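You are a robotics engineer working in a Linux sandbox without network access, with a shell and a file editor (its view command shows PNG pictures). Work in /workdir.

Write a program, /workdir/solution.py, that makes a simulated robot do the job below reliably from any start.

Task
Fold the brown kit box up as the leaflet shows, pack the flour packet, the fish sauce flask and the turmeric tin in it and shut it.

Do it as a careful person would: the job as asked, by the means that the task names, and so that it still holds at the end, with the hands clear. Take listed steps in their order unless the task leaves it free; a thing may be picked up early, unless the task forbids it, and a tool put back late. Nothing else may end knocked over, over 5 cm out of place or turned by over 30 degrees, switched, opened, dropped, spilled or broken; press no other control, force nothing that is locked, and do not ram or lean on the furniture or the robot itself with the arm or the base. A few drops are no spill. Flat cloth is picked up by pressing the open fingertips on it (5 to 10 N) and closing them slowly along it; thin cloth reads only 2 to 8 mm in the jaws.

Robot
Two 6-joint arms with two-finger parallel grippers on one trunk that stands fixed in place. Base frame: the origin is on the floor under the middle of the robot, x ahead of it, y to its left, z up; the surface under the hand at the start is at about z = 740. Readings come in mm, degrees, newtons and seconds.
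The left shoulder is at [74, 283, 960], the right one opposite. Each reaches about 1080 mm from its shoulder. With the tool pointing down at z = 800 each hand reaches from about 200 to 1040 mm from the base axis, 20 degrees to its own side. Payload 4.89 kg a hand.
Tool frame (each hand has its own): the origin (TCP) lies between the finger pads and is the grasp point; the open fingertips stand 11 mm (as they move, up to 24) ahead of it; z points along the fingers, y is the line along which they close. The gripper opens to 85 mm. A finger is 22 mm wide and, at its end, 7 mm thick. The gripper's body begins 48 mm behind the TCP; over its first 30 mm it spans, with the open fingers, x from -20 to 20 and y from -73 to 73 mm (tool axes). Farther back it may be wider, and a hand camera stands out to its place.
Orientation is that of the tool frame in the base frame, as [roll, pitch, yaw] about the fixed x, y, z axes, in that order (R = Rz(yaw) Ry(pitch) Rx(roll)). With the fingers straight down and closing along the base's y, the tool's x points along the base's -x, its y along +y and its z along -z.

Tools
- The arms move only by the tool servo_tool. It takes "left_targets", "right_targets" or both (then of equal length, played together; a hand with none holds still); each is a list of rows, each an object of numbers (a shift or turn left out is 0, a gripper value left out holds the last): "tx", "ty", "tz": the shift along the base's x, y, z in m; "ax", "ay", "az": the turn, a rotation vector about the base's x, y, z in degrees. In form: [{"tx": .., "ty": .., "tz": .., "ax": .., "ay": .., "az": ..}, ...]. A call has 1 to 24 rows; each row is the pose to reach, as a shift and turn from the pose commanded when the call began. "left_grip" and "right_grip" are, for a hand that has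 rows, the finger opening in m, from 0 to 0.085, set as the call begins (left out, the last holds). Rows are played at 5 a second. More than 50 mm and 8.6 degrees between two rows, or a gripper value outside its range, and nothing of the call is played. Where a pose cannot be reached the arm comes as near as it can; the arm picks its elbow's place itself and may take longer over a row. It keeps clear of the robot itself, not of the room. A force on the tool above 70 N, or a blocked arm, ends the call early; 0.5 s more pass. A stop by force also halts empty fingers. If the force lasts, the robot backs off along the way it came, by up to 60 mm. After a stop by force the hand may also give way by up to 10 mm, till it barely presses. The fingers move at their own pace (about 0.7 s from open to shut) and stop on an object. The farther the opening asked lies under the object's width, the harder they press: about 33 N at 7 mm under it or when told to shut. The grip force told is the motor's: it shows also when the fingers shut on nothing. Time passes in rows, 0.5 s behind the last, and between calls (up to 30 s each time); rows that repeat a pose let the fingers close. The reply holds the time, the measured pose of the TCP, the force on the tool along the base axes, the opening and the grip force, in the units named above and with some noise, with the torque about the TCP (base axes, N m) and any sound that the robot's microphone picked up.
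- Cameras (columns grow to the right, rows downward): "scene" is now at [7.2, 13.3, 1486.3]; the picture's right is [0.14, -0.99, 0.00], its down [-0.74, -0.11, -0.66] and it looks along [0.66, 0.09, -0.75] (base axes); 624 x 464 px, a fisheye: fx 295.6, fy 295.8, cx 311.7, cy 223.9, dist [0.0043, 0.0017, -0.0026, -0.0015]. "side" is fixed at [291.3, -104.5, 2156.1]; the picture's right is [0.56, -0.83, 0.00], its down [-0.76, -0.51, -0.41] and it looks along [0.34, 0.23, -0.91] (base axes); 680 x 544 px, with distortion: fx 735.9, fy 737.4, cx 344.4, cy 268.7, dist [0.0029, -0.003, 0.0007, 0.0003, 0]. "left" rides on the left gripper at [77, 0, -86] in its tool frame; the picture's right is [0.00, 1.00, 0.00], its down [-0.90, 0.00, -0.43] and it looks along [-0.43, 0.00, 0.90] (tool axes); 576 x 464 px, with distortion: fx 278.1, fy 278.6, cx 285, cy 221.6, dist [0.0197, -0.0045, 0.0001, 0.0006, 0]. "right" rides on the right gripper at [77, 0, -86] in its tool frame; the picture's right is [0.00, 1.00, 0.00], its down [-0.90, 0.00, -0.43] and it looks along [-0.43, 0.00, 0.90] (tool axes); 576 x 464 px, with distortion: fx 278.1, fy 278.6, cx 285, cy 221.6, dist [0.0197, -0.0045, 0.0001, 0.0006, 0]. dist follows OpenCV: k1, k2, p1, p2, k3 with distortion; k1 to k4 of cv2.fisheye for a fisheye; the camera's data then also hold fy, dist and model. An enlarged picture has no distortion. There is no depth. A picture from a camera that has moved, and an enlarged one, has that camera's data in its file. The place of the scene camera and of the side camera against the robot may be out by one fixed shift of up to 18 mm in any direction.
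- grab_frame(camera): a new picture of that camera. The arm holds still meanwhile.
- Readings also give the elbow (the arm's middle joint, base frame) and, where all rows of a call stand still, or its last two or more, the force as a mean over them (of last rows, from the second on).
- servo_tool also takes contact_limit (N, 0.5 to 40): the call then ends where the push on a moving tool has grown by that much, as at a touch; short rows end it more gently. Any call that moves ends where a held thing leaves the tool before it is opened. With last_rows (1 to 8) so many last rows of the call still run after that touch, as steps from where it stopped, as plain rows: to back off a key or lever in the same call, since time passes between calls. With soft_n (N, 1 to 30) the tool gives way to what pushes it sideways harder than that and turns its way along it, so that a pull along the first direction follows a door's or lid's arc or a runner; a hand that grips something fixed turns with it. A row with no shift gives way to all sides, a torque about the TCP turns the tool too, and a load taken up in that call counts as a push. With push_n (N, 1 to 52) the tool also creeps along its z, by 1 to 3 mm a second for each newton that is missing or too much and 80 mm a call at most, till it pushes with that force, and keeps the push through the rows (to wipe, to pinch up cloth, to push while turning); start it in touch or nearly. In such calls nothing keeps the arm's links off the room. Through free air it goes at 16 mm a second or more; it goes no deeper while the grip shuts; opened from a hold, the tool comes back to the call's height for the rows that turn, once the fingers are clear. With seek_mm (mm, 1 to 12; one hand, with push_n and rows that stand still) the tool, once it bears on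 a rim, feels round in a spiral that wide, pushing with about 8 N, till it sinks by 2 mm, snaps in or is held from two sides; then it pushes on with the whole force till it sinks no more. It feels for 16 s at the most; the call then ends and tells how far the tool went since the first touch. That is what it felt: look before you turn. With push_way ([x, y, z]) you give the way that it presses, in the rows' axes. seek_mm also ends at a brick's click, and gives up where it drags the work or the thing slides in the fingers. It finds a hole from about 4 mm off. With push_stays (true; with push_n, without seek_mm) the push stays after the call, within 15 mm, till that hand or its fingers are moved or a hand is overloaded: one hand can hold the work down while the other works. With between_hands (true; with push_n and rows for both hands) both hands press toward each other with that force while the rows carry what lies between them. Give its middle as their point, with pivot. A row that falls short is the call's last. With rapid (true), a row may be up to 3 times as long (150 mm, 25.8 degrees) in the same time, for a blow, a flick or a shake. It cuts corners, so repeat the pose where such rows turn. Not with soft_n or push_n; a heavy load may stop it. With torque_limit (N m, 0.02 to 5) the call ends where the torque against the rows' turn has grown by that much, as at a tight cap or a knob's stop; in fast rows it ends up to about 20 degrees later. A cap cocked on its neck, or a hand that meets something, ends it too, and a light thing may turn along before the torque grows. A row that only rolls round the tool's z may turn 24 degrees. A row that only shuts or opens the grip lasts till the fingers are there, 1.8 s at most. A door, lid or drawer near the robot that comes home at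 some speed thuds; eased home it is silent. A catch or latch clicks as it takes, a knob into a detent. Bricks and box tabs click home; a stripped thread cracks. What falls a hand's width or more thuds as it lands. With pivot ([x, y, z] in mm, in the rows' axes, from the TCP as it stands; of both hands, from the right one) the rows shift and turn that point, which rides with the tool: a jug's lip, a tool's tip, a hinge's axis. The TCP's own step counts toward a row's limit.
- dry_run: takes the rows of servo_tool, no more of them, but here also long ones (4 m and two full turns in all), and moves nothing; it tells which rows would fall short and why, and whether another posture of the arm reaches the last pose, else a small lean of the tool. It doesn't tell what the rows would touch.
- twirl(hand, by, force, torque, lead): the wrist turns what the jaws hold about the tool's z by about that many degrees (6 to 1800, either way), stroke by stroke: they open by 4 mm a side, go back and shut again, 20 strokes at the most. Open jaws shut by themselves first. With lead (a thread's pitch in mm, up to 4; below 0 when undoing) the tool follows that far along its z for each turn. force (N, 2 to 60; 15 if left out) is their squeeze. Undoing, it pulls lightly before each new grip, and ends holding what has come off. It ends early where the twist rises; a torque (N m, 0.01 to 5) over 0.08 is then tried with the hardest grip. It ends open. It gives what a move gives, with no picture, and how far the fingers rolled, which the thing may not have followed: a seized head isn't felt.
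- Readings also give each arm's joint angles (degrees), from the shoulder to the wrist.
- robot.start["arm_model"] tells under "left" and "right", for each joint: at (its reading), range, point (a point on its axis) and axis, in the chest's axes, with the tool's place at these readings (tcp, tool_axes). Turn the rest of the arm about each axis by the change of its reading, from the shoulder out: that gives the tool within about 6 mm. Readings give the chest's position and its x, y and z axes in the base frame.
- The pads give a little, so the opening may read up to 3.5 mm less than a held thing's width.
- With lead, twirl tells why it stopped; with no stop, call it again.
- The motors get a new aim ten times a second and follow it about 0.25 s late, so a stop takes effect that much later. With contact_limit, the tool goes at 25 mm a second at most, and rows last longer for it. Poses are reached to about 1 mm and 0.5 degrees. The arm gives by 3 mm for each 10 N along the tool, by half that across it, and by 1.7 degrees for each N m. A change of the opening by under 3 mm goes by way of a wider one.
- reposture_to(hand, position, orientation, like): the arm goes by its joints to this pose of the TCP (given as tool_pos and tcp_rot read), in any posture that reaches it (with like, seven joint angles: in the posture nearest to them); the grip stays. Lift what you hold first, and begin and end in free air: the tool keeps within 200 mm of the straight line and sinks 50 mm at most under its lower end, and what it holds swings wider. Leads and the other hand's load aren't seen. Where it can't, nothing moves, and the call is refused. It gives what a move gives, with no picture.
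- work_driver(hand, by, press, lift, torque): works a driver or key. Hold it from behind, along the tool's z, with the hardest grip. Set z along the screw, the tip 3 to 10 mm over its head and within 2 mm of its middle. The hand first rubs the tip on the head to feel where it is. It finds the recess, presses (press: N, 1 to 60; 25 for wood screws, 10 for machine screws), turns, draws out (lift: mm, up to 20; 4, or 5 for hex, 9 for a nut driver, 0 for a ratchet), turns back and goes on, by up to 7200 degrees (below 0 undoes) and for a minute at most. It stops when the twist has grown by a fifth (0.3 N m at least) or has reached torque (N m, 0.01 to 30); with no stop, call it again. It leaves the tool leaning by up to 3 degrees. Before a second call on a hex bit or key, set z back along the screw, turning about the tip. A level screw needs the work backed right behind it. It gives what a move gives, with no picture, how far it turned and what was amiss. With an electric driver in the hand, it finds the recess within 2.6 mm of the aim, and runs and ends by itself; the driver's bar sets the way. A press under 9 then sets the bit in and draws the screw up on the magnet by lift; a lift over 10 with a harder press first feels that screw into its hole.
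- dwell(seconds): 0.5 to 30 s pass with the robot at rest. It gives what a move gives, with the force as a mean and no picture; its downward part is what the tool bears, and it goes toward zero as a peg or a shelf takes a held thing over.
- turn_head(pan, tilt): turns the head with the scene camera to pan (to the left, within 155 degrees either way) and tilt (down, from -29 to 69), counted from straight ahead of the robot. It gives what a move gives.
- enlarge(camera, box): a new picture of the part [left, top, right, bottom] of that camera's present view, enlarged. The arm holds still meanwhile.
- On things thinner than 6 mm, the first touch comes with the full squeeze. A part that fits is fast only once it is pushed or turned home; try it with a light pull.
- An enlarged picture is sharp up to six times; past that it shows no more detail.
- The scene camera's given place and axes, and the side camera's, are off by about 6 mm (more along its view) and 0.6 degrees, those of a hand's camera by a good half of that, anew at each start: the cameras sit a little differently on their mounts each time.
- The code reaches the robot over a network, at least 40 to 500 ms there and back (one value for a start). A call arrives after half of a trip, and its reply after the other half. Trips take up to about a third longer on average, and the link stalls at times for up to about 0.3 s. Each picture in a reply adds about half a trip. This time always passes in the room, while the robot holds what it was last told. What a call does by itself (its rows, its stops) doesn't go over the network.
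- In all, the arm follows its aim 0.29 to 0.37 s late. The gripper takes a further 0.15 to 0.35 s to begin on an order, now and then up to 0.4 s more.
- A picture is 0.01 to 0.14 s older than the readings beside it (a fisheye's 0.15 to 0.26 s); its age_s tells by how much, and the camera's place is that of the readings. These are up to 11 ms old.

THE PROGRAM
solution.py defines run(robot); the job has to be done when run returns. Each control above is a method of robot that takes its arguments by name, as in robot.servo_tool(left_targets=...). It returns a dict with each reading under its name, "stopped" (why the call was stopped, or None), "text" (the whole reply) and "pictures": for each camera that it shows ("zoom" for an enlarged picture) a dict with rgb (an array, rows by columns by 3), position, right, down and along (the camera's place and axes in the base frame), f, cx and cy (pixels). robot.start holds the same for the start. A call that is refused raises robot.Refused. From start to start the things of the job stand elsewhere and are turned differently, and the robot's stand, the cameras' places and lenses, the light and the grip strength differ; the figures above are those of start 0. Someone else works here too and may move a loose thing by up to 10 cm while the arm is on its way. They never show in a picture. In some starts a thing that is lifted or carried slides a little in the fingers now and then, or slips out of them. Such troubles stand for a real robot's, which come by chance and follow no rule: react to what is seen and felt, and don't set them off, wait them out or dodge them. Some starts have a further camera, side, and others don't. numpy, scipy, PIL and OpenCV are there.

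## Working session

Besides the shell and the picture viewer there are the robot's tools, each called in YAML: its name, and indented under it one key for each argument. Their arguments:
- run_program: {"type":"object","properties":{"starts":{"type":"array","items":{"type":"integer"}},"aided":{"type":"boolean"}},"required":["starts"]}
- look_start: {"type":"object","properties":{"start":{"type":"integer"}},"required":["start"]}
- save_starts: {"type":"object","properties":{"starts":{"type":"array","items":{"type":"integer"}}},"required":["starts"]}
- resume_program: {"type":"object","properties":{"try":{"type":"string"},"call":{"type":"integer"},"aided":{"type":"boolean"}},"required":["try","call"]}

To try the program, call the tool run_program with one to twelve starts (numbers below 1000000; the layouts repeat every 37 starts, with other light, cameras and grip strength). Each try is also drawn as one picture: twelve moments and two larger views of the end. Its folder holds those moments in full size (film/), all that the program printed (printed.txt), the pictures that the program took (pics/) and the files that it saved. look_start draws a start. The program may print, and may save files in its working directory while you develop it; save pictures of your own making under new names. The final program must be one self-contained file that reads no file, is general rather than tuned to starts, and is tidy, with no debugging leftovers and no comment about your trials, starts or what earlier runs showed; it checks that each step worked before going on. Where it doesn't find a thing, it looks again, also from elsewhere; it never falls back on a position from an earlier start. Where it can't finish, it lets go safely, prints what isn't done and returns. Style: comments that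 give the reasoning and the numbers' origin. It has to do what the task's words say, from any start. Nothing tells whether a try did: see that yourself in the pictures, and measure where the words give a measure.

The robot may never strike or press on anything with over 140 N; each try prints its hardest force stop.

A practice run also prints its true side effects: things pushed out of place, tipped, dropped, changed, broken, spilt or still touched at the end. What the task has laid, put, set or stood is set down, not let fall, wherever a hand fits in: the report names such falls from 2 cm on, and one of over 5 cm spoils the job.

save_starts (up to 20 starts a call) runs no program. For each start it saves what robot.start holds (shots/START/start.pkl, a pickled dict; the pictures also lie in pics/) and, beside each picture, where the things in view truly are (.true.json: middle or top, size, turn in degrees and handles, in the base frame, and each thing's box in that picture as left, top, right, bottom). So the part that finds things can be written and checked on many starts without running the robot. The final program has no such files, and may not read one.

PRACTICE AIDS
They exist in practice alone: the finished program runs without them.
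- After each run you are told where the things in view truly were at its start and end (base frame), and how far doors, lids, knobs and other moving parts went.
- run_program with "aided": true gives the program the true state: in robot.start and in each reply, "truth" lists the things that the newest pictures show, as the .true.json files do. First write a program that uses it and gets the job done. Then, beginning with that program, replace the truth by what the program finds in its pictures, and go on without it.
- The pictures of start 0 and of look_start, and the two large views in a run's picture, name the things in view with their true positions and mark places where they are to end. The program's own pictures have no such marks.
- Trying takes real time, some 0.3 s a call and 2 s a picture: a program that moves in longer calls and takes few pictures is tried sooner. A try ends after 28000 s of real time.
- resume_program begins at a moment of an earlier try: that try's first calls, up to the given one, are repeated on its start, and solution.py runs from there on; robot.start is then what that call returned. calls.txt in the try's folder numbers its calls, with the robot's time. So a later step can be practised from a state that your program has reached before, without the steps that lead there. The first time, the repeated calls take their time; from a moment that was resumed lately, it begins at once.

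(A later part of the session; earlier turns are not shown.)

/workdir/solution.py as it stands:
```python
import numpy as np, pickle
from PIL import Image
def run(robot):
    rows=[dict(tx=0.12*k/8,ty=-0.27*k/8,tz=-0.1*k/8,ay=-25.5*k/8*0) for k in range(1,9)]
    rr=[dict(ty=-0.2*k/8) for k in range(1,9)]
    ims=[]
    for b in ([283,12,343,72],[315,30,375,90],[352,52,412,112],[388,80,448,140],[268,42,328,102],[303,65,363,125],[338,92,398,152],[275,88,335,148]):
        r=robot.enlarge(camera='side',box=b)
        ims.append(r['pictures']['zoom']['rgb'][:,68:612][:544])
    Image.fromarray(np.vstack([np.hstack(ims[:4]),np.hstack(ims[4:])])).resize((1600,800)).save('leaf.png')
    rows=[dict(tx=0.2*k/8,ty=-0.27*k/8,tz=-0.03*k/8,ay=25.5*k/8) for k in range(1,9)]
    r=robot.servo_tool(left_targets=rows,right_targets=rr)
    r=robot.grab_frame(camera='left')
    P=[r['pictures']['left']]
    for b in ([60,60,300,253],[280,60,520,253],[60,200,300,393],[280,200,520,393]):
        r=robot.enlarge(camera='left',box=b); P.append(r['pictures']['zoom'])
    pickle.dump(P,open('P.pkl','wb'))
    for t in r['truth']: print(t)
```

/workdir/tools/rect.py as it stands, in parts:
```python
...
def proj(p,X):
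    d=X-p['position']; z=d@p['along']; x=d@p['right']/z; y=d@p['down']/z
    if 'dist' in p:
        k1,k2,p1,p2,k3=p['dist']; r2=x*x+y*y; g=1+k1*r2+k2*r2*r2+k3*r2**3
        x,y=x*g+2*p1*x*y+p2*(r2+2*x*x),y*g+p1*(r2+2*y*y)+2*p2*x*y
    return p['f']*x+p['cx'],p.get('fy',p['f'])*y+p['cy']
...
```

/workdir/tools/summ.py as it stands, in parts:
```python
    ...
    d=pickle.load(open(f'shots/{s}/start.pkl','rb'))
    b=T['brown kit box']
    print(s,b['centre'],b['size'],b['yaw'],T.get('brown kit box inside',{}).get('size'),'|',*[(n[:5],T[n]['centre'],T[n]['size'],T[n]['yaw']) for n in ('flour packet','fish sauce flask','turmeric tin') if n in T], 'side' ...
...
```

View /workdir/runs/004_start0/leaf.png

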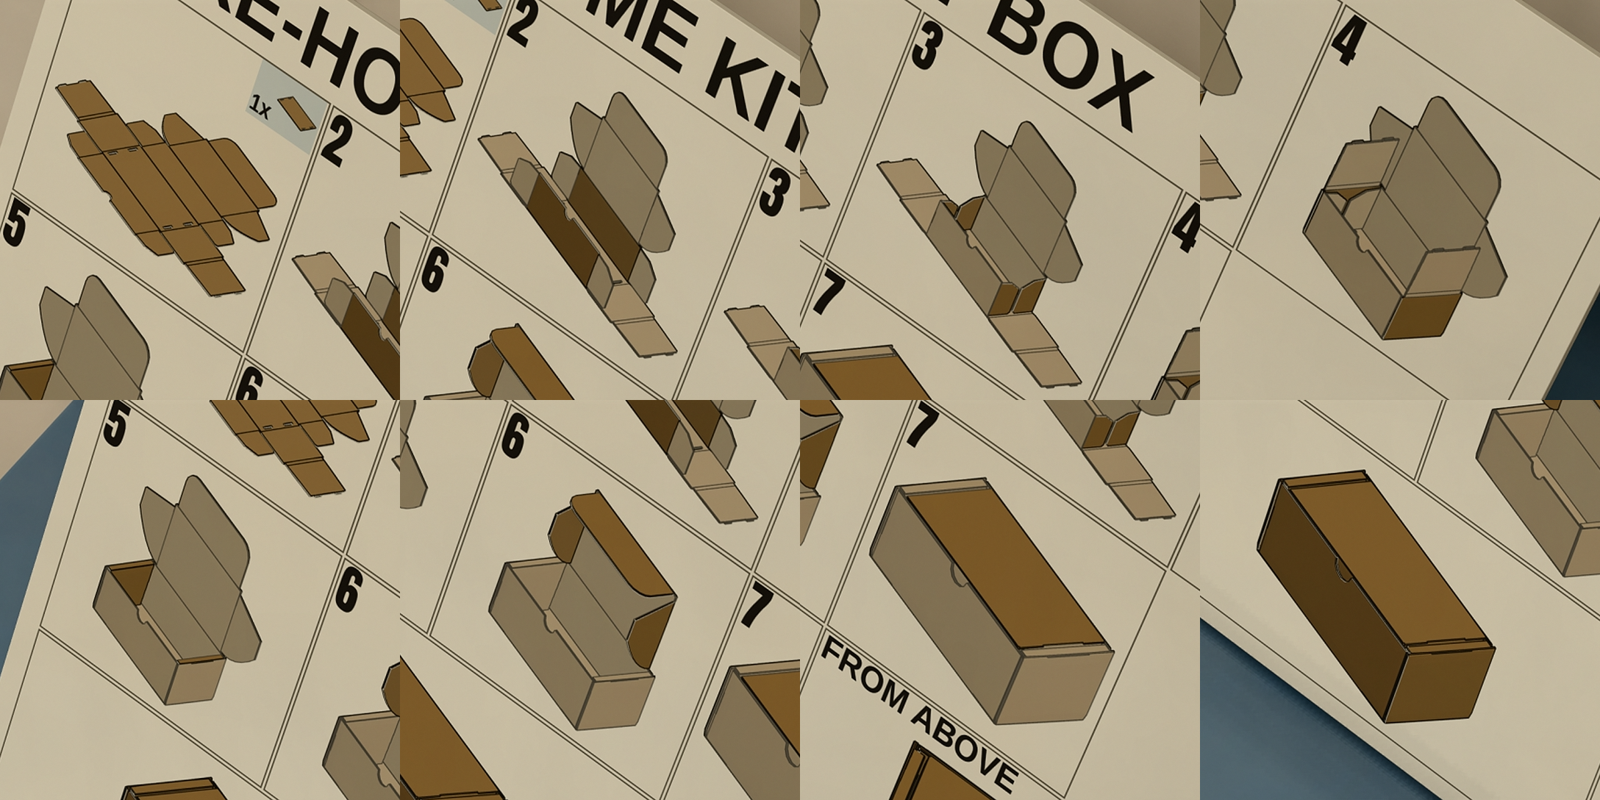

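View /workdir/pics/rect.png

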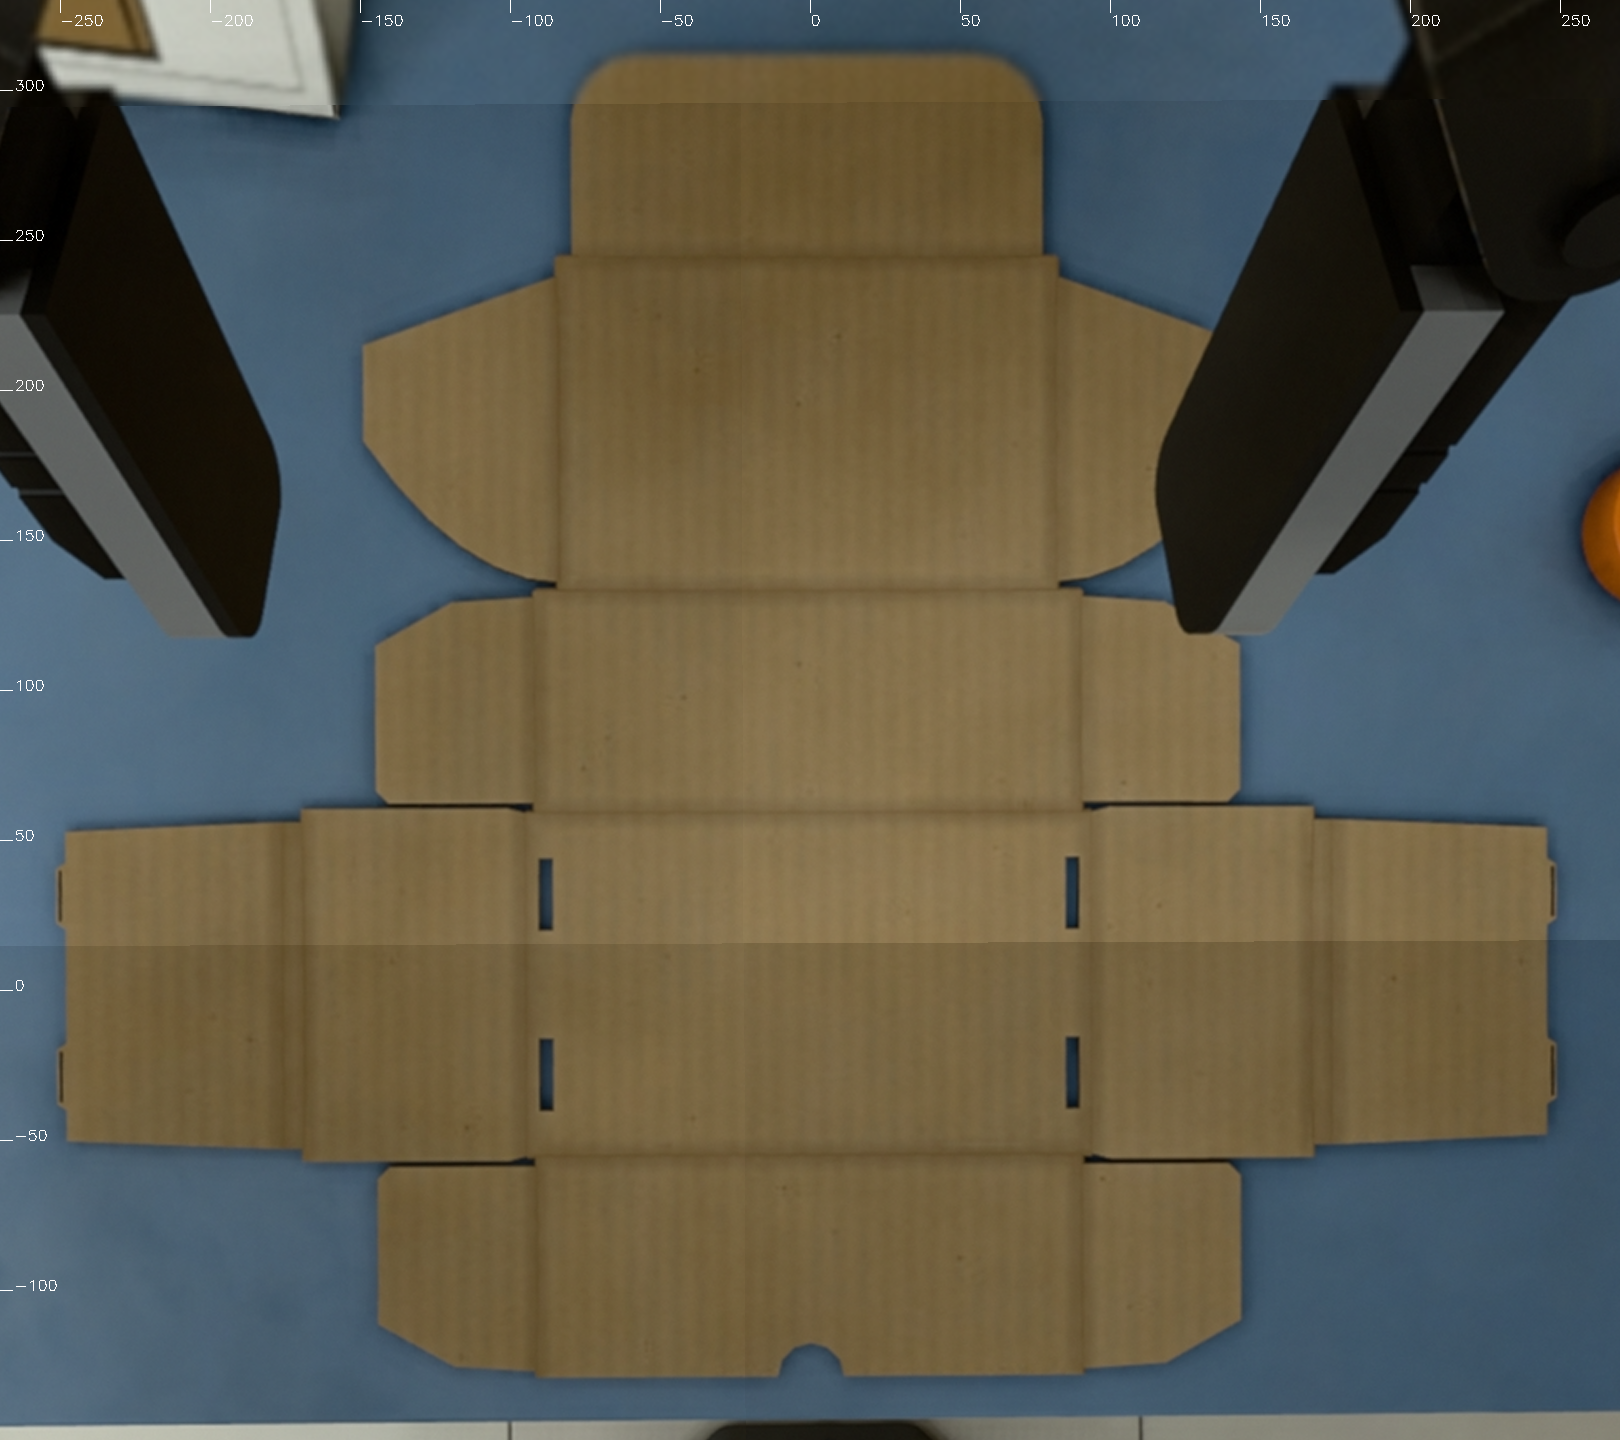

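```bash
cd /workdir
mkdir -p exp; cat > exp/lib.py <<'E'
import numpy as np, cv2, pickle, time
from scipy.spatial.transform import Rotation as Rot
A=np.array
LOG=open('log.txt','w')
def log(*a):
    print(*a,file=LOG,flush=True)
def unit(v): v=A(v,float); return v/np.linalg.norm(v)
def rot(axis,deg): return Rot.from_rotvec(unit(axis)*np.radians(deg)).as_matrix()
X,Y,Z=np.eye(3)
def frame(z,x):
    z=unit(z); x=A(x,float); x=unit(x-z*(x@z)); return np.column_stack([x,np.cross(z,x),z])
def tiplen(w): return 11+np.sqrt(57.5**2-(37-(85-w)/2)**2)-44
def project(p,P):
    d=A(P,float)-p['position']; z=d@p['along']; x=d@p['right']/z; y=d@p['down']/z
    if p.get('model')=='fisheye':
        r=np.hypot(x,y)+1e-9; t=np.arctan(r); k=p['dist']; g=t*(1+k[0]*t**2+k[1]*t**4+k[2]*t**6+k[3]*t**8)/r; x,y=x*g,y*g
    elif 'dist' in p:
        k1,k2,p1,p2,k3=p['dist']; r2=x*x+y*y; g=1+k1*r2+k2*r2*r2+k3*r2**3
        x,y=x*g+2*p1*x*y+p2*(r2+2*x*x),y*g+p1*(r2+2*y*y)+2*p2*x*y
    return np.stack([p['f']*x+p['cx'],p.get('fy',p['f'])*y+p['cy']],-1)
class Bot:
    """poses are (tip point, R) in the box frame; tip = TCP + z*self.tl[h]"""
    def __init__(s,robot):
        s.r=robot; s.last=robot.start; s.cmd={}; s.w={}; s.shots=[]; s.T={}
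        s.o=A([0,0,740.]); s.B=np.eye(3); s.cams=dict(robot.start.get('pictures',{}))
        for h in('left','right'): s.sync(h); s.w[h]=min(85,max(0,s.last[h+'_gripper_width']))
        s.note(robot.start)
    def note(s,r):
        for t in r.get('truth') or []: s.T[t['name'].replace('brown kit box','').strip() or 'box']=t
    def setbox(s,c=None,yaw=None):
        if c is None: c=s.T['box']['centre']; yaw=s.T['box']['yaw']
        s.o=A([c[0],c[1],740.]); s.B=rot(Z,yaw)
    def meas(s,h): return A(s.last[h+'_tool_pos'],float),Rot.from_euler('xyz',s.last[h+'_tcp_rot'],degrees=True).as_matrix()
    def sync(s,h): s.cmd[h]=s.meas(h)
    def tobox(s,h,pr):
        p,R=pr; return s.B.T@(p+R[:,2]*tiplen(s.w[h])-s.o),s.B.T@R
    def pose(s,h): return s.tobox(h,s.cmd[h])
    def tip(s,h): return s.tobox(h,s.meas(h))[0]
    def force(s,h): return s.B.T@A(s.last[h+'_force'])
    def go(s,left=None,right=None,step=25,turn=7,grip={},hold=0,tag=None,**kw):
        paths={h:p for h,p in(('left',left),('right',right)) if p is not None}
        for h in grip: s.w[h]=grip[h]
        seq={}
        for h,P in paths.items():
            cur=s.cmd[h]; L=[cur]
            for q in P:
                p,R=q if isinstance(q,tuple) else (q,s.B.T@L[-1][1])
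                R=s.B@R; L.append((s.o+s.B@A(p,float)-R[:,2]*tiplen(s.w[h]),R))
            seq[h]=L
        n=max(len(L) for L in seq.values())
        for L in seq.values(): L+= [L[-1]]*(n-len(L))
        rows={h:[] for h in seq}
        for i in range(n-1):
            rv={h:Rot.from_matrix(L[i+1][1]@L[i][1].T).as_rotvec() for h,L in seq.items()}
            k=max(1,*[int(np.ceil(max(np.linalg.norm(L[i+1][0]-L[i][0])/step,np.degrees(np.linalg.norm(rv[h]))/turn)-1e-6)) for h,L in seq.items()])
            for h,L in seq.items():
                tl=tiplen(s.w[h]); a=L[i][0]+L[i][1][:,2]*tl; b=L[i+1][0]+L[i+1][1][:,2]*tl
                for j in range(1,k+1):
                    R=Rot.from_rotvec(rv[h]*j/k).as_matrix()@L[i][1]; rows[h].append((a+(b-a)*j/k-R[:,2]*tl,R))
        for h in rows: rows[h]+=[(rows[h] or [s.cmd[h]])[-1]]*hold
        N=len(next(iter(rows.values())))
        for a in range(0,N,24):
            args=dict(kw)
            for h in rows:
                p0,R0=s.cmd[h]; out=[]
                for p,R in rows[h][a:a+24]:
                    t=(p-p0)/1000; v=Rot.from_matrix(R@R0.T).as_rotvec(degrees=True)
                    out.append(dict(zip(('tx','ty','tz','ax','ay','az'),map(float,[*t,*v]))))
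                args[h+'_targets']=out
                if h in grip and a==0: args[h+'_grip']=grip[h]/1000
            s.last=s.r.servo_tool(**args); s.ncall=getattr(s,'ncall',0)+1
            extra=[l for l in s.last['text'].split('\n') if not l.startswith(('time','left','right','chest','head'))]
            if extra or s.last['stopped']: log('   >>',s.last['stopped'],extra)
            for h in rows: s.cmd[h]=rows[h][a:a+24][-1]
            if s.last['stopped'] or 'push_n' in kw or 'soft_n' in kw:
                for h in rows: s.sync(h)
                if s.last['stopped']: break
        if tag: s.show(tag,list(paths))
        return s.last['stopped']
    def show(s,tag,hs=('left','right')):
        log(tag,'t',s.last['time'],*[f"{h[0]} tip{s.tip(h).round(1)} err{(s.tip(h)-s.pose(h)[0]).round(1)} F{s.force(h).round(1)} w{s.last[h+'_gripper_width']}" for h in hs])
    def snap(s,cam='scene',at=(0,0,40),half=170,label='',names=None,keep=True):
        if cam in('left','right') : 
            r=s.r.grab_frame(camera=cam); im=r['pictures'][cam]['rgb']
        else:
            if cam not in s.cams: s.cams[cam]=s.r.grab_frame(camera=cam)['pictures'][cam]
            p=s.cams[cam]; P=s.o+s.B@A(at,float); c=project(p,P); hw=half*p['f']/np.linalg.norm(P-p['position'])
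            r=s.r.enlarge(camera=cam,box=[int(c[0]-hw),int(c[1]-hw*.75),int(c[0]+hw),int(c[1]+hw*.75)]); im=r['pictures']['zoom']['rgb']
        s.note(r); tr=r.get('truth') or []
        ang={t['name'][14:]:t['now'] for t in tr if 'now' in t}
        short=lambda n:''.join(w[0] if i<len(n.split())-1 else w[:4] for i,w in enumerate(n.split()))
        b=s.T.get('box')
        log('  snap',len(s.shots),label,{short(k):v for k,v in sorted(ang.items()) if abs(v)>0.6},'box',b and (b['centre'],b['yaw'],b['tilt']))
        if keep:
            im=cv2.resize(im,(520,390),interpolation=cv2.INTER_AREA); cv2.putText(im,f'{len(s.shots)} {label}',(5,20),0,0.6,(255,255,0),2); s.shots.append(im); s.sheet()
        return ang
    def sheet(s):
        for k in range(0,len(s.shots),9):
            L=s.shots[k:k+9]; L=L+[0*L[0]]*(-len(L)%3)
            cv2.imwrite(f'sheet{k//9}.jpg',np.vstack([np.hstack(L[i:i+3]) for i in range(0,len(L),3)])[:,:,::-1])
np.set_printoptions(suppress=True)
E
cat > exp/e1.py <<'E'
def run(robot):
    t0=time.time()
    b=Bot(robot); b.setbox()
    # left presses floor, tilted to the left/back; camera toward -X
    RL=rot(Y,-30)@frame(-Z,-Y)
    RL=rot(X,-15)@rot(Y,-30)@frame(-Z,-X)
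    RR=frame(-Z,X)   # closing along Y, camera to the right
    b.go(left=[((-60,20,120),RL)],right=[((70,-140,120),RR)],grip={'left':0,'right':0},step=40,tag='above')
    b.go(left=[(-60,20,20)],right=[(70,-136,15)],tag='near')
    b.go(left=[(-60,20,-5)],contact_limit=4,step=3,tag='press')
    b.go(left=[b.pose('left')[0]-Z*2],hold=3,tag='press+2')
    b.go(right=[(70,-120,10)],tag='r')
    b.go(right=[(70,-120,-5)],contact_limit=2,step=2,tag='card top')
    zc=b.tip('right')[2]
    b.go(right=[(70,-120,10),(70,-143,10)],step=10,tag='r')
    b.go(right=[(70,-143,-5)],contact_limit=2,step=2,tag='table')
    b.go(right=[(70,-143,b.tip('right')[2]+1.0)],hold=2,tag='hover')
    b.go(right=[(70,-130,b.pose('right')[0][2])],contact_limit=2.5,step=1,tag='edge')
    b.snap(label='edge'); b.snap('right')
    p=b.pose('right')[0]
    # rise along the arc
    r0=-56.5-p[1]-7.5
    log('r0',r0)
    for a in(5,10,20,30):
        r=r0-0.5
        b.go(right=[(70,-56.5-7.5-r*np.cos(np.radians(a)),p[2]+r*np.sin(np.radians(a)))],step=2,hold=2,tag=f'arc{a}')
        b.snap(label=f'arc{a}',keep=a in(10,30))
    b.show('x')
    for yy in(-110,-95,-80,-66):
        b.go(right=[(70,yy,40)],step=4,hold=3,tag=f'push{yy}'); b.snap(label=f'push{yy}',keep=yy==-66)
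    b.go(right=[(70,-150,40)],step=10); b.snap(label='released')
    robot.dwell(seconds=10); b.snap(label='10s',keep=False)
    for yy in(-45,-25):
        b.go(right=[(70,yy,40)],step=6,hold=3,tag=f'push{yy}'); b.snap(label=f'push{yy}',keep=False)
        b.go(right=[(70,-150,40)],step=10); b.snap(label='released')
        robot.dwell(seconds=10); b.snap(label='10s',keep=False)
    b.snap('side')
    log('real',time.time()-t0)
E
cat > mk <<'E'
#!/bin/sh
cat /workdir/exp/lib.py "$@" > /workdir/solution.py && python3 -m py_compile /workdir/solution.py
E
chmod +x mk; ./mk exp/e1.py
```

```text
(no output)
```

run_program:
  starts: [0]
  aided: true

```text
start 0: the program crashed; ended at 4 s after 1 calls; force stops 0; side effects: none; picture: runs/005_start0/film.png
truly, at the start (base frame, mm): brown kit box middle [691.0, 68.0, 741.0], turned -90.0 degrees; flour packet middle [664.0, 453.0, 748.0], turned -146.0 degrees; brown kit box inside top [695.0, 68.0, 743.0], turned -90.0 degrees; fish sauce flask middle [724.0, -288.0, 748.0], turned -164.0 degrees; turmeric tin middle [838.0, -215.0, 748.0], turned -55.0 degrees; brown kit box left inner wall middle [692.0, 277.0, 741.0], turned to 0.0 degrees (shut 90.0, open 0.0); brown kit box right front ear middle [599.0, -47.0, 741.0], turned to -0.0 degrees (shut 90.0, open 0.0); brown kit box left wall top middle [692.0, 238.0, 741.0], turned to 0.0 degrees (shut 90.0, open 0.0); brown kit box right inner wall middle [690.0, -141.0, 741.0], turned to 0.0 degrees (shut 90.0, open 0.0); brown kit box left front ear middle [600.0, 184.0, 741.0], turned to -0.0 degrees (shut 90.0, open 0.0); brown kit box right wall top middle [691.0, -102.0, 741.0], turned to 0.0 degrees (shut 90.0, open 0.0);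 brown kit box left outer wall middle [691.0, 198.0, 741.0], turned to -0.0 degrees (shut 90.0, open 0.0); brown kit box right outer wall middle [691.0, -62.0, 741.0], turned to -0.0 degrees (shut 90.0, open 0.0); brown kit box front wall middle [598.0, 69.0, 741.0], turned to -0.0 degrees (shut 90.0, open 0.0); brown kit box left back ear middle [783.0, 183.0, 741.0], turned to 0.0 degrees (shut 90.0, open 0.0); brown kit box right back ear middle [782.0, -47.0, 741.0], turned to 0.0 degrees (shut 90.0, open 0.0)
truly, at the end (base frame, mm): brown kit box middle [691.0, 68.0, 741.0], turned -90.0 degrees; flour packet middle [664.0, 453.0, 748.0], turned -146.0 degrees; brown kit box inside top [695.0, 68.0, 743.0], turned -90.0 degrees; fish sauce flask middle [724.0, -288.0, 748.0], turned -164.0 degrees; turmeric tin middle [838.0, -215.0, 748.0], turned -55.0 degrees; brown kit box left outer wall middle [691.0, 198.0, 741.0], turned to -0.0 degrees (shut 90.0, open 0.0); brown kit box right front ear middle [599.0, -47.0, 741.0], turned to -0.0 degrees (shut 90.0, open 0.0); brown kit box left back ear middle [783.0, 183.0, 741.0], turned to 0.0 degrees (shut 90.0, open 0.0); brown kit box front wall middle [598.0, 69.0, 741.0], turned to -0.0 degrees (shut 90.0, open 0.0); brown kit box back wall middle [784.0, 68.0, 741.0], turned to -0.0 degrees (shut 90.0, open 0.0); brown kit box left wall top middle [692.0, 238.0, 741.0], turned to 0.0 degrees (shut 90.0, open 0.0); brown kit box left front ear middle [600.0, 184.0, 741.0], turned to -0.0 degrees (shut 90.0, open 0.0); brown kit box left inner wall middle [692.0, 277.0, 741.0], turned to 0.0 degrees (shut 90.0, open 0.0); brown kit box right outer wall middle [691.0, -62.0, 741.0], turned to -0.0 degrees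 (shut 90.0, open 0.0); brown kit box left lid wing middle [875.0, 177.0, 741.0], turned to 0.0 degrees (shut 90.0, open 0.0); brown kit box lid middle [876.0, 68.0, 741.0], turned to -0.0 degrees (shut 90.0, open 0.0)
truly, parts that move: brown kit box left inner wall turns from 90 (shut) to 0 (open) degrees: 0 at the start, 0 to 0 on the way, 0 at the end; brown kit box right front ear turns from 90 (shut) to 0 (open) degrees: -0 at the start, -0 to -0 on the way, -0 at the end; brown kit box left wall top turns from 90 (shut) to 0 (open) degrees: 0 at the start, 0 to 0 on the way, 0 at the end; brown kit box right inner wall turns from 90 (shut) to 0 (open) degrees: 0 at the start, 0 to 0 on the way, 0 at the end; brown kit box left front ear turns from 90 (shut) to 0 (open) degrees: -0 at the start, -0 to -0 on the way, -0 at the end; brown kit box right wall top turns from 90 (shut) to 0 (open) degrees: 0 at the start, 0 to 0 on the way, 0 at the end; brown kit box left outer wall turns from 90 (shut) to 0 (open) degrees: -0 at the start, -0 to -0 on the way, -0 at the end; brown kit box right outer wall turns from 90 (shut) to 0 (open) degrees: -0 at the start, -0 to -0 on the way, -0 at the end
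Traceback (most recent call last):
  File "solution.py", line 110, in run
    b.go(left=[(-60,20,20)],right=[(70,-136,15)],tag='near')
    ~~~~^^^^^^^^^^^^^^^^^^^^^^^^^^^^^^^^^^^^^^^^^^^^^^^^^^^^
  File "solution.py", line 47, in go
    p,R=q if isinstance(q,tuple) else (q,s.B.T@L[-1][1])
    ^^^
ValueError: too many values to unpack (expected 2)
```

```bash
cd /workdir; cat > last <<'E'
#!/bin/sh
d=$(ls -d /workdir/runs/* | tail -1); rm -f /workdir/L; ln -s $d /workdir/L; echo $d; cat $d/log.txt
E
chmod +x last; ./last
```

```text
/workdir/runs/005_start0
above t 3.5 l tip[-58.6  19.6 120. ] err[ 1.4 -0.4 -0. ] F[-1.2  0.6 -0.7] w0.0 r tip[  70.6 -140.2  120.3] err[ 0.6 -0.2  0.3] F[ 0.9  0.4 -0.4] w0.0
```

```bash
cd /workdir; sed -i 's/p,R=q if isinstance(q,tuple) else/p,R=q if len(q)==2 else/' exp/lib.py
cat > tools/mock.py <<'E'
"""Kinematic stand-in for the robot: only catches Python errors and row-limit violations."""
import sys,os,pickle,json,glob,runpy,numpy as np
from scipy.spatial.transform import Rotation as Rot
class Refused(Exception): pass
class M:
    Refused=Refused
    def __init__(s,n=0):
        s.start=pickle.load(open(f'/workdir/shots/{n}/start.pkl','rb'))
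        T={}
        for f in glob.glob(f'/workdir/shots/{n}/pics/*.true.json'):
            for t in json.load(open(f))['things']: T[t['name']]=t
        s.start['truth']=list(T.values()); s.st=dict(s.start); s.n=0; s.rows=0
    def servo_tool(s,**k):
        s.st=dict(s.st); s.n+=1
        for h in('left','right'):
            R=k.get(h+'_targets')
            if not R: continue
            assert len(R)<=24
            pt=np.zeros(3); pr=Rot.identity()
            for r in R:
                t=np.array([r.get(a,0) for a in('tx','ty','tz')])*1000; v=Rot.from_rotvec([r.get(a,0) for a in('ax','ay','az')],degrees=True)
                assert np.linalg.norm(t-pt)<=50.01 and np.degrees((v*pr.inv()).magnitude())<=8.61,(h,t-pt,np.degrees((v*pr.inv()).magnitude()))
                pt,pr=t,v
            s.st[h+'_tool_pos']=list(s.st[h+'_tool_pos']+t); s.st[h+'_tcp_rot']=list((v*Rot.from_euler('xyz',s.st[h+'_tcp_rot'],degrees=True)).as_euler('xyz',degrees=True))
            if h+'_grip' in k: s.st[h+'_gripper_width']=k[h+'_grip']*1000
            n=len(R)
        s.st['time']+=n*.2+.6
        s.st['text']=''; return s.st
    def dwell(s,seconds): return s.st
    def turn_head(s,pan,tilt): return s.st
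    def dry_run(s,**k): return s.st
    def grab_frame(s,camera): return dict(s.st,pictures={camera:s.start['pictures'][camera]})
    def enlarge(s,camera,box): return dict(s.st,pictures={'zoom':s.start['pictures'][camera]})
os.makedirs('/tmp/mock',exist_ok=True); os.chdir('/tmp/mock')
m=M(int(sys.argv[1]) if len(sys.argv)>1 else 0); runpy.run_path('/workdir/solution.py')['run'](m); print('mock ok',m.n,'calls',round(m.st['time']),'s')
E
cat > mk <<'E'
#!/bin/sh
cat /workdir/exp/lib.py "$@" > /workdir/solution.py && python3 /workdir/tools/mock.py 2>&1 | tail -5
E
./mk exp/e1.py
```

```text
mock ok 23 calls 54 s
```

run_program:
  starts: [0]
  aided: true

```text
start 0: the program ran to its end; ended at 92 s after 45 calls; force stops 0; side effects: kit is still touched; picture: runs/006_start0/film.png
truly, at the start (base frame, mm): brown kit box middle [691.0, 68.0, 741.0], turned -90.0 degrees; flour packet middle [664.0, 453.0, 748.0], turned -146.0 degrees; brown kit box inside top [695.0, 68.0, 743.0], turned -90.0 degrees; fish sauce flask middle [724.0, -288.0, 748.0], turned -164.0 degrees; turmeric tin middle [838.0, -215.0, 748.0], turned -55.0 degrees; brown kit box left inner wall middle [692.0, 277.0, 741.0], turned to 0.0 degrees (shut 90.0, open 0.0); brown kit box right front ear middle [599.0, -47.0, 741.0], turned to -0.0 degrees (shut 90.0, open 0.0); brown kit box left wall top middle [692.0, 238.0, 741.0], turned to 0.0 degrees (shut 90.0, open 0.0); brown kit box right inner wall middle [690.0, -141.0, 741.0], turned to 0.0 degrees (shut 90.0, open 0.0); brown kit box left front ear middle [600.0, 184.0, 741.0], turned to -0.0 degrees (shut 90.0, open 0.0); brown kit box right wall top middle [691.0, -102.0, 741.0], turned to 0.0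 degrees (shut 90.0, open 0.0); brown kit box left outer wall middle [691.0, 198.0, 741.0], turned to -0.0 degrees (shut 90.0, open 0.0); brown kit box right outer wall middle [691.0, -62.0, 741.0], turned to -0.0 degrees (shut 90.0, open 0.0); brown kit box front wall middle [598.0, 69.0, 741.0], turned to -0.0 degrees (shut 90.0, open 0.0); brown kit box left back ear middle [783.0, 183.0, 741.0], turned to 0.0 degrees (shut 90.0, open 0.0); brown kit box right back ear middle [782.0, -47.0, 741.0], turned to 0.0 degrees (shut 90.0, open 0.0)
truly, at the end (base frame, mm): brown kit box middle [692.0, 68.0, 742.0], turned -90.0 degrees; flour packet middle [664.0, 453.0, 748.0], turned -146.0 degrees; brown kit box inside top [696.0, 68.0, 743.0], turned -90.0 degrees; fish sauce flask middle [724.0, -288.0, 748.0], turned -164.0 degrees; turmeric tin middle [838.0, -215.0, 748.0], turned -55.0 degrees; brown kit box left outer wall middle [692.0, 198.0, 742.0], turned to 0.0 degrees (shut 90.0, open 0.0); brown kit box left back ear middle [784.0, 184.0, 741.0], turned to 0.0 degrees (shut 90.0, open 0.0); brown kit box right front ear middle [600.0, -47.0, 742.0], turned to 0.0 degrees (shut 90.0, open 0.0); brown kit box back wall middle [785.0, 68.0, 741.0], turned to 0.0 degrees (shut 90.0, open 0.0); brown kit box left wall top middle [692.0, 238.0, 742.0], turned to -0.0 degrees (shut 90.0, open 0.0); brown kit box front wall middle [599.0, 68.0, 742.0], turned to -0.0 degrees (shut 90.0, open 0.0); brown kit box left front ear middle [600.0, 184.0, 742.0], turned to -0.0 degrees (shut 90.0, open 0.0); brown kit box left inner wall middle [692.0, 277.0, 742.0], turned to 0.0 degrees (shut 90.0, open 0.0); brown kit box left lid wing middle [876.0, 177.0, 741.0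], turned to 0.0 degrees (shut 90.0, open 0.0); brown kit box right outer wall middle [692.0, -62.0, 742.0], turned to -0.0 degrees (shut 90.0, open 0.0); brown kit box lid middle [877.0, 68.0, 741.0], turned to -0.0 degrees (shut 90.0, open 0.0)
truly, parts that move: brown kit box left inner wall turns from 90 (shut) to 0 (open) degrees: 0 at the start, 0 to 0 on the way, 0 at the end; brown kit box right front ear turns from 90 (shut) to 0 (open) degrees: -0 at the start, -0 to -0 on the way, 0 at the end; brown kit box left wall top turns from 90 (shut) to 0 (open) degrees: 0 at the start, 0 to 0 on the way, -0 at the end; brown kit box right inner wall turns from 90 (shut) to 0 (open) degrees: 0 at the start, 0 to 0 on the way, -0 at the end; brown kit box left front ear turns from 90 (shut) to 0 (open) degrees: -0 at the start, -0 to -0 on the way, -0 at the end; brown kit box right wall top turns from 90 (shut) to 0 (open) degrees: 0 at the start, 0 to 0 on the way, -0 at the end; brown kit box left outer wall turns from 90 (shut) to 0 (open) degrees: -0 at the start, -0 to -0 on the way, 0 at the end; brown kit box right outer wall turns from 90 (shut) to 0 (open) degrees: -0 at the start, -0 to -0 on the way, -0 at the end
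```

```bash
cd /workdir; ./last
```

```text
/workdir/runs/006_start0
above t 3.5 l tip[-58.8  20.  120.1] err[1.2 0.  0.1] F[-1.2  0.6 -0.7] w0.0 r tip[  71.  -140.5  120.1] err[ 1.  -0.5  0.1] F[ 1.   0.3 -0.4] w0.0
near t 5.2 l tip[-60.   19.3  21.8] err[-0.  -0.7  1.8] F[-0.2  0.  -0.3] w0.0 r tip[  69.5 -136.6   15.9] err[-0.5 -0.6  0.9] F[-0.2 -0.4 -0.2] w0.0
   >> stopped in row 7 (left hand): the force on the tool changed by as much as was asked; the commanded pose now lies on the row's line, as far along as the tool got ["stopped in row 7 (left hand): the force on the tool changed by as much as was asked; the commanded pose now lies on the row's line, as far along as the tool got"]
press t 7.3 l tip[-60.2  19.7   8.5] err[0. 0. 0.] F[1.2 0.5 1.8] w0.0
press+2 t 8.8 l tip[-60.2  19.7   8. ] err[0.  0.  1.5] F[ 0.8 -1.5  6.8] w0.0
r t 9.8 r tip[  69.2 -120.2    9.7] err[-0.8 -0.2 -0.3] F[ 1.  -0.6  0.5] w0.0
   >> stopped in row 6 (right hand): the force on the tool changed by as much as was asked; the commanded pose now lies on the row's line, as far along as the tool got ["stopped in row 6 (right hand): the force on the tool changed by as much as was asked; the commanded pose now lies on the row's line, as far along as the tool got"]
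card top t 11.7 r tip[  69.1 -120.     2.9] err[0. 0. 0.] F[ 0.4 -0.5  0.6] w0.0
r t 13.3 r tip[  70.6 -143.8    9.1] err[ 0.6 -0.8 -0.9] F[-0.6  0.3 -0.2] w0.0
   >> stopped in row 8 (right hand): the force on the tool changed by as much as was asked; the commanded pose now lies on the row's line, as far along as the tool got ["stopped in row 8 (right hand): the force on the tool changed by as much as was asked; the commanded pose now lies on the row's line, as far along as the tool got"]
table t 15.4 r tip[  70.5 -143.    -0.4] err[0. 0. 0.] F[-0.3 -0.1 -0.6] w0.0
hover t 16.8 r tip[  69.4 -143.1   -0.4] err[-0.6 -0.1 -1. ] F[ 0.2 -0.  -0.4] w0.0
   >> stopped in row 13 (right hand): the force on the tool changed by as much as was asked; the commanded pose now lies on the row's line, as far along as the tool got ["stopped in row 13 (right hand): the force on the tool changed by as much as was asked; the commanded pose now lies on the row's line, as far along as the tool got"]
edge t 19.9 r tip[  69.8 -132.9    2.1] err[0. 0. 0.] F[1.1 1.2 2.7] w0.0
  snap 0 edge {} box ([692.0, 68.0, 742.0], -90.0, 0)
  snap 1  {} box ([692.0, 68.0, 742.0], -90.0, 0)
r0 68.85755220922752
arc5 t 22.3 r tip[  69.8 -133.     6.5] err[-0.2 -0.9 -1.6] F[-0.1  0.5 -0.4] w0.0
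  snap 2 arc5 {} box ([692.0, 68.0, 742.0], -90.0, 0)
arc10 t 24.2 r tip[  70.7 -132.2   11.6] err[ 0.7 -0.9 -2.4] F[-0.5  0.5 -0.3] w0.0
  snap 2 arc10 {} box ([692.0, 68.0, 742.0], -90.0, 0)
arc20 t 26.8 r tip[  70.8 -128.9   22.9] err[ 0.8 -0.7 -2.6] F[ 0.7 -0.1 -0.4] w0.0
  snap 3 arc20 {} box ([692.0, 68.0, 742.0], -90.0, 0)
arc30 t 29.4 r tip[  69.9 -124.5   34.2] err[-0.1 -1.3 -2.1] F[ 0.4 -1.1  0.3] w0.0
  snap 3 arc30 {} box ([692.0, 68.0, 742.0], -90.0, 0)
x t 29.4 l tip[-60.3  19.7   8.9] err[-0.1  0.   2.4] F[ 0.   0.1 -0.5] w0.0 r tip[  69.9 -124.5   34.2] err[-0.1 -1.3 -2.1] F[ 0.4 -1.1  0.3] w0.0
push-110 t 31.8 r tip[  70.5 -111.8   37.6] err[ 0.5 -1.8 -2.4] F[0.4 0.2 1.1] w0.0
  snap 4 push-110 {} box ([692.0, 68.0, 742.0], -90.0, 0)
push-95 t 34.1 r tip[ 70.4 -96.2  38.4] err[ 0.4 -1.2 -1.6] F[ 0.2 -0.2 -0.1] w0.0
  snap 4 push-95 {} box ([692.0, 68.0, 742.0], -90.0, 0)
push-80 t 36.4 r tip[ 70.2 -81.4  38.6] err[ 0.2 -1.4 -1.4] F[ 0.7  0.4 -0.2] w0.0
  snap 4 push-80 {} box ([692.0, 68.0, 742.0], -90.0, 0)
push-66 t 38.8 r tip[ 69.8 -67.2  38.3] err[-0.2 -1.2 -1.7] F[ 0.1 -0.1  0.3] w0.0
  snap 4 push-66 {} box ([692.0, 68.0, 742.0], -90.0, 0)
  snap 5 released {} box ([692.0, 68.0, 742.0], -90.0, 0)
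  snap 6 10s {} box ([692.0, 68.0, 742.0], -90.0, 0)
push-45 t 57.5 r tip[ 70.1 -45.4  38.2] err[ 0.1 -0.4 -1.8] F[ 0.1 -0.3 -0.7] w0.0
  snap 6 push-45 {} box ([692.0, 68.0, 742.0], -90.0, 0)
  snap 6 released {} box ([692.0, 68.0, 742.0], -90.0, 0)
  snap 7 10s {} box ([692.0, 68.0, 742.0], -90.0, 0)
push-25 t 77.2 r tip[ 70.1 -27.   38.1] err[ 0.1 -2.  -1.9] F[-0.6  0.3  0.4] w0.0
  snap 7 push-25 {} box ([692.0, 68.0, 742.0], -90.0, 0)
  snap 7 released {} box ([692.0, 68.0, 742.0], -90.0, 0)
  snap 8 10s {} box ([692.0, 68.0, 742.0], -90.0, 0)
  snap 8  {} box ([692.0, 68.0, 742.0], -90.0, 0)
real 164.77988004684448
```

View /workdir/L/sheet0.jpg

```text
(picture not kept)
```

```bash
cd /workdir; python3 - <<'E'
s=open('exp/lib.py').read()
s=s.replace("""if extra or s.last['stopped']: log('   >>',s.last['stopped'],extra)""","""extra=[l for l in extra if l!=s.last['stopped']]
            if extra or s.last['stopped']: log('   >>',(s.last['stopped'] or '').replace('the force on the tool changed by as much as was asked; the commanded pose now lies on the row\\'s line, as far along as the tool got','touch'),extra or '')""")
open('exp/lib.py','w').write(s)
E
cat > exp/e2.py <<'E'
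def run(robot):
    t0=time.time()
    b=Bot(robot); b.setbox()
    RL=rot(Y,-30)@frame(-Z,-Y)
    RR=frame(-Z,X)
    b.go(left=[((-60,20,120),RL)],right=[((200,-100,120),RR)],grip={'left':0,'right':0},step=40)
    for ax,a in((X,0),(X,15),(X,30),(X,50),(Y,20),(Y,45)):
        b.go(right=[((200,-100,14),rot(ax,a)@RR)],step=40)
        b.go(right=[(200,-100,-5)],contact_limit=3,step=2,tag=f'tilt {ax} {a}')
        b.go(right=[(200,-100,20)],step=40)
    b.go(left=[(-60,20,12)],right=[((60,-93,30),RR)],grip={'right':85})
    b.go(left=[b.pose('left')],push_n=15,push_stays=True,hold=10,tag='hold')
    # near pad is 42.5 before the tip point; lean 8 deg so that the far finger clears
    RR=rot(X,8)@RR
    def pad(y,z): return (A([60,y,z])-RR[:,1]*42.5*np.sign(-RR[1,1]),RR)
    def show(t):
        b.show(t); log('     pad',(b.tip('right')+RR[:,1]*42.5*np.sign(-RR[1,1])).round(1))
    b.go(right=[pad(-134,6)],step=10); show('pre')
    b.go(right=[pad(-134,-4)],contact_limit=2,step=1.5); show('table')
    z=(b.tip('right')+RR[:,1]*42.5*np.sign(-RR[1,1]))[2]
    b.go(right=[pad(-134,z+1.2)],hold=1); show('hover')
    b.go(right=[pad(-128,z+1.2)],step=1,hold=2); show('edge')
    b.snap(label='edge',half=110,at=(40,-100,20)); b.snap('right')
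    for a in(6,12,20,30):
        r=71
        b.go(right=[pad(-56.5-r*np.cos(np.radians(a)),z+1.2+r*np.sin(np.radians(a)))],step=2,hold=2); show(f'arc{a}')
        if a in(12,30): b.snap(label=f'arc{a}',at=(0,-90,20),half=130)
    b.snap('right')
    log('real',time.time()-t0)
E
./mk exp/e2.py
```

```text
mock ok 29 calls 51 s
```

run_program:
  starts: [0]
  aided: true

```text
start 0: the program ran to its end; ended at 54 s after 34 calls; force stops 0; side effects: kit is still touched; picture: runs/007_start0/film.png
truly, at the start (base frame, mm): brown kit box middle [691.0, 68.0, 741.0], turned -90.0 degrees; flour packet middle [664.0, 453.0, 748.0], turned -146.0 degrees; brown kit box inside top [695.0, 68.0, 743.0], turned -90.0 degrees; fish sauce flask middle [724.0, -288.0, 748.0], turned -164.0 degrees; turmeric tin middle [838.0, -215.0, 748.0], turned -55.0 degrees; brown kit box left inner wall middle [692.0, 277.0, 741.0], turned to 0.0 degrees (shut 90.0, open 0.0); brown kit box right front ear middle [599.0, -47.0, 741.0], turned to -0.0 degrees (shut 90.0, open 0.0); brown kit box left wall top middle [692.0, 238.0, 741.0], turned to 0.0 degrees (shut 90.0, open 0.0); brown kit box right inner wall middle [690.0, -141.0, 741.0], turned to 0.0 degrees (shut 90.0, open 0.0); brown kit box left front ear middle [600.0, 184.0, 741.0], turned to -0.0 degrees (shut 90.0, open 0.0); brown kit box right wall top middle [691.0, -102.0, 741.0], turned to 0.0 degrees (shut 90.0, open 0.0); brown kit box left outer wall middle [691.0, 198.0, 741.0], turned to -0.0 degrees (shut 90.0, open 0.0); brown kit box right outer wall middle [691.0, -62.0, 741.0], turned to -0.0 degrees (shut 90.0, open 0.0); brown kit box front wall middle [598.0, 69.0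, 741.0], turned to -0.0 degrees (shut 90.0, open 0.0); brown kit box left back ear middle [783.0, 183.0, 741.0], turned to 0.0 degrees (shut 90.0, open 0.0); brown kit box right back ear middle [782.0, -47.0, 741.0], turned to 0.0 degrees (shut 90.0, open 0.0)
truly, at the end (base frame, mm): brown kit box middle [692.0, 65.0, 741.0], turned -90.0 degrees; flour packet middle [664.0, 453.0, 748.0], turned -146.0 degrees; brown kit box inside top [696.0, 65.0, 743.0], turned -90.0 degrees; fish sauce flask middle [724.0, -288.0, 748.0], turned -164.0 degrees; turmeric tin middle [838.0, -215.0, 748.0], turned -55.0 degrees; brown kit box left outer wall middle [693.0, 195.0, 741.0], turned to 0.0 degrees (shut 90.0, open 0.0); brown kit box right front ear middle [600.0, -50.0, 742.0], turned to -0.0 degrees (shut 90.0, open 0.0); brown kit box front wall middle [600.0, 65.0, 742.0], turned to 0.0 degrees (shut 90.0, open 0.0); brown kit box left back ear middle [784.0, 180.0, 742.0], turned to 0.0 degrees (shut 90.0, open 0.0); brown kit box back wall middle [785.0, 65.0, 741.0], turned to 0.0 degrees (shut 90.0, open 0.0); brown kit box left wall top middle [693.0, 235.0, 742.0], turned to -0.0 degrees (shut 90.0, open 0.0); brown kit box right outer wall middle [692.0, -65.0, 742.0], turned to 0.1 degrees (shut 90.0, open 0.0); brown kit box left front ear middle [601.0, 181.0, 742.0], turned to 0.0 degrees (shut 90.0, open 0.0); brown kit box left inner wall middle [693.0, 274.0, 742.0], turned to -0.0 degrees (shut 90.0, open 0.0); brown kit box right wall top middle [692.0, -105.0, 742.0], turned to -0.0 degrees (shut 90.0, open 0.0); brown kit box left lid wing middle [876.0, 174.0, 742.0], turned to 0.0 degrees (shut 90.0, open 0.0)
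truly, parts that move: brown kit box left inner wall turns from 90 (shut) to 0 (open) degrees: 0 at the start, 0 to 0 on the way, -0 at the end; brown kit box right front ear turns from 90 (shut) to 0 (open) degrees: -0 at the start, -0 to -0 on the way, -0 at the end; brown kit box left wall top turns from 90 (shut) to 0 (open) degrees: 0 at the start, 0 to 0 on the way, -0 at the end; brown kit box right inner wall turns from 90 (shut) to 0 (open) degrees: 0 at the start, 0 to 0 on the way, 0 at the end; brown kit box left front ear turns from 90 (shut) to 0 (open) degrees: -0 at the start, -0 to -0 on the way, 0 at the end; brown kit box right wall top turns from 90 (shut) to 0 (open) degrees: 0 at the start, 0 to 0 on the way, -0 at the end; brown kit box left outer wall turns from 90 (shut) to 0 (open) degrees: -0 at the start, -0 to -0 on the way, 0 at the end; brown kit box right outer wall turns from 90 (shut) to 0 (open) degrees: -0 at the start, -0 to 0.1 on the way, 0.1 at the end
```

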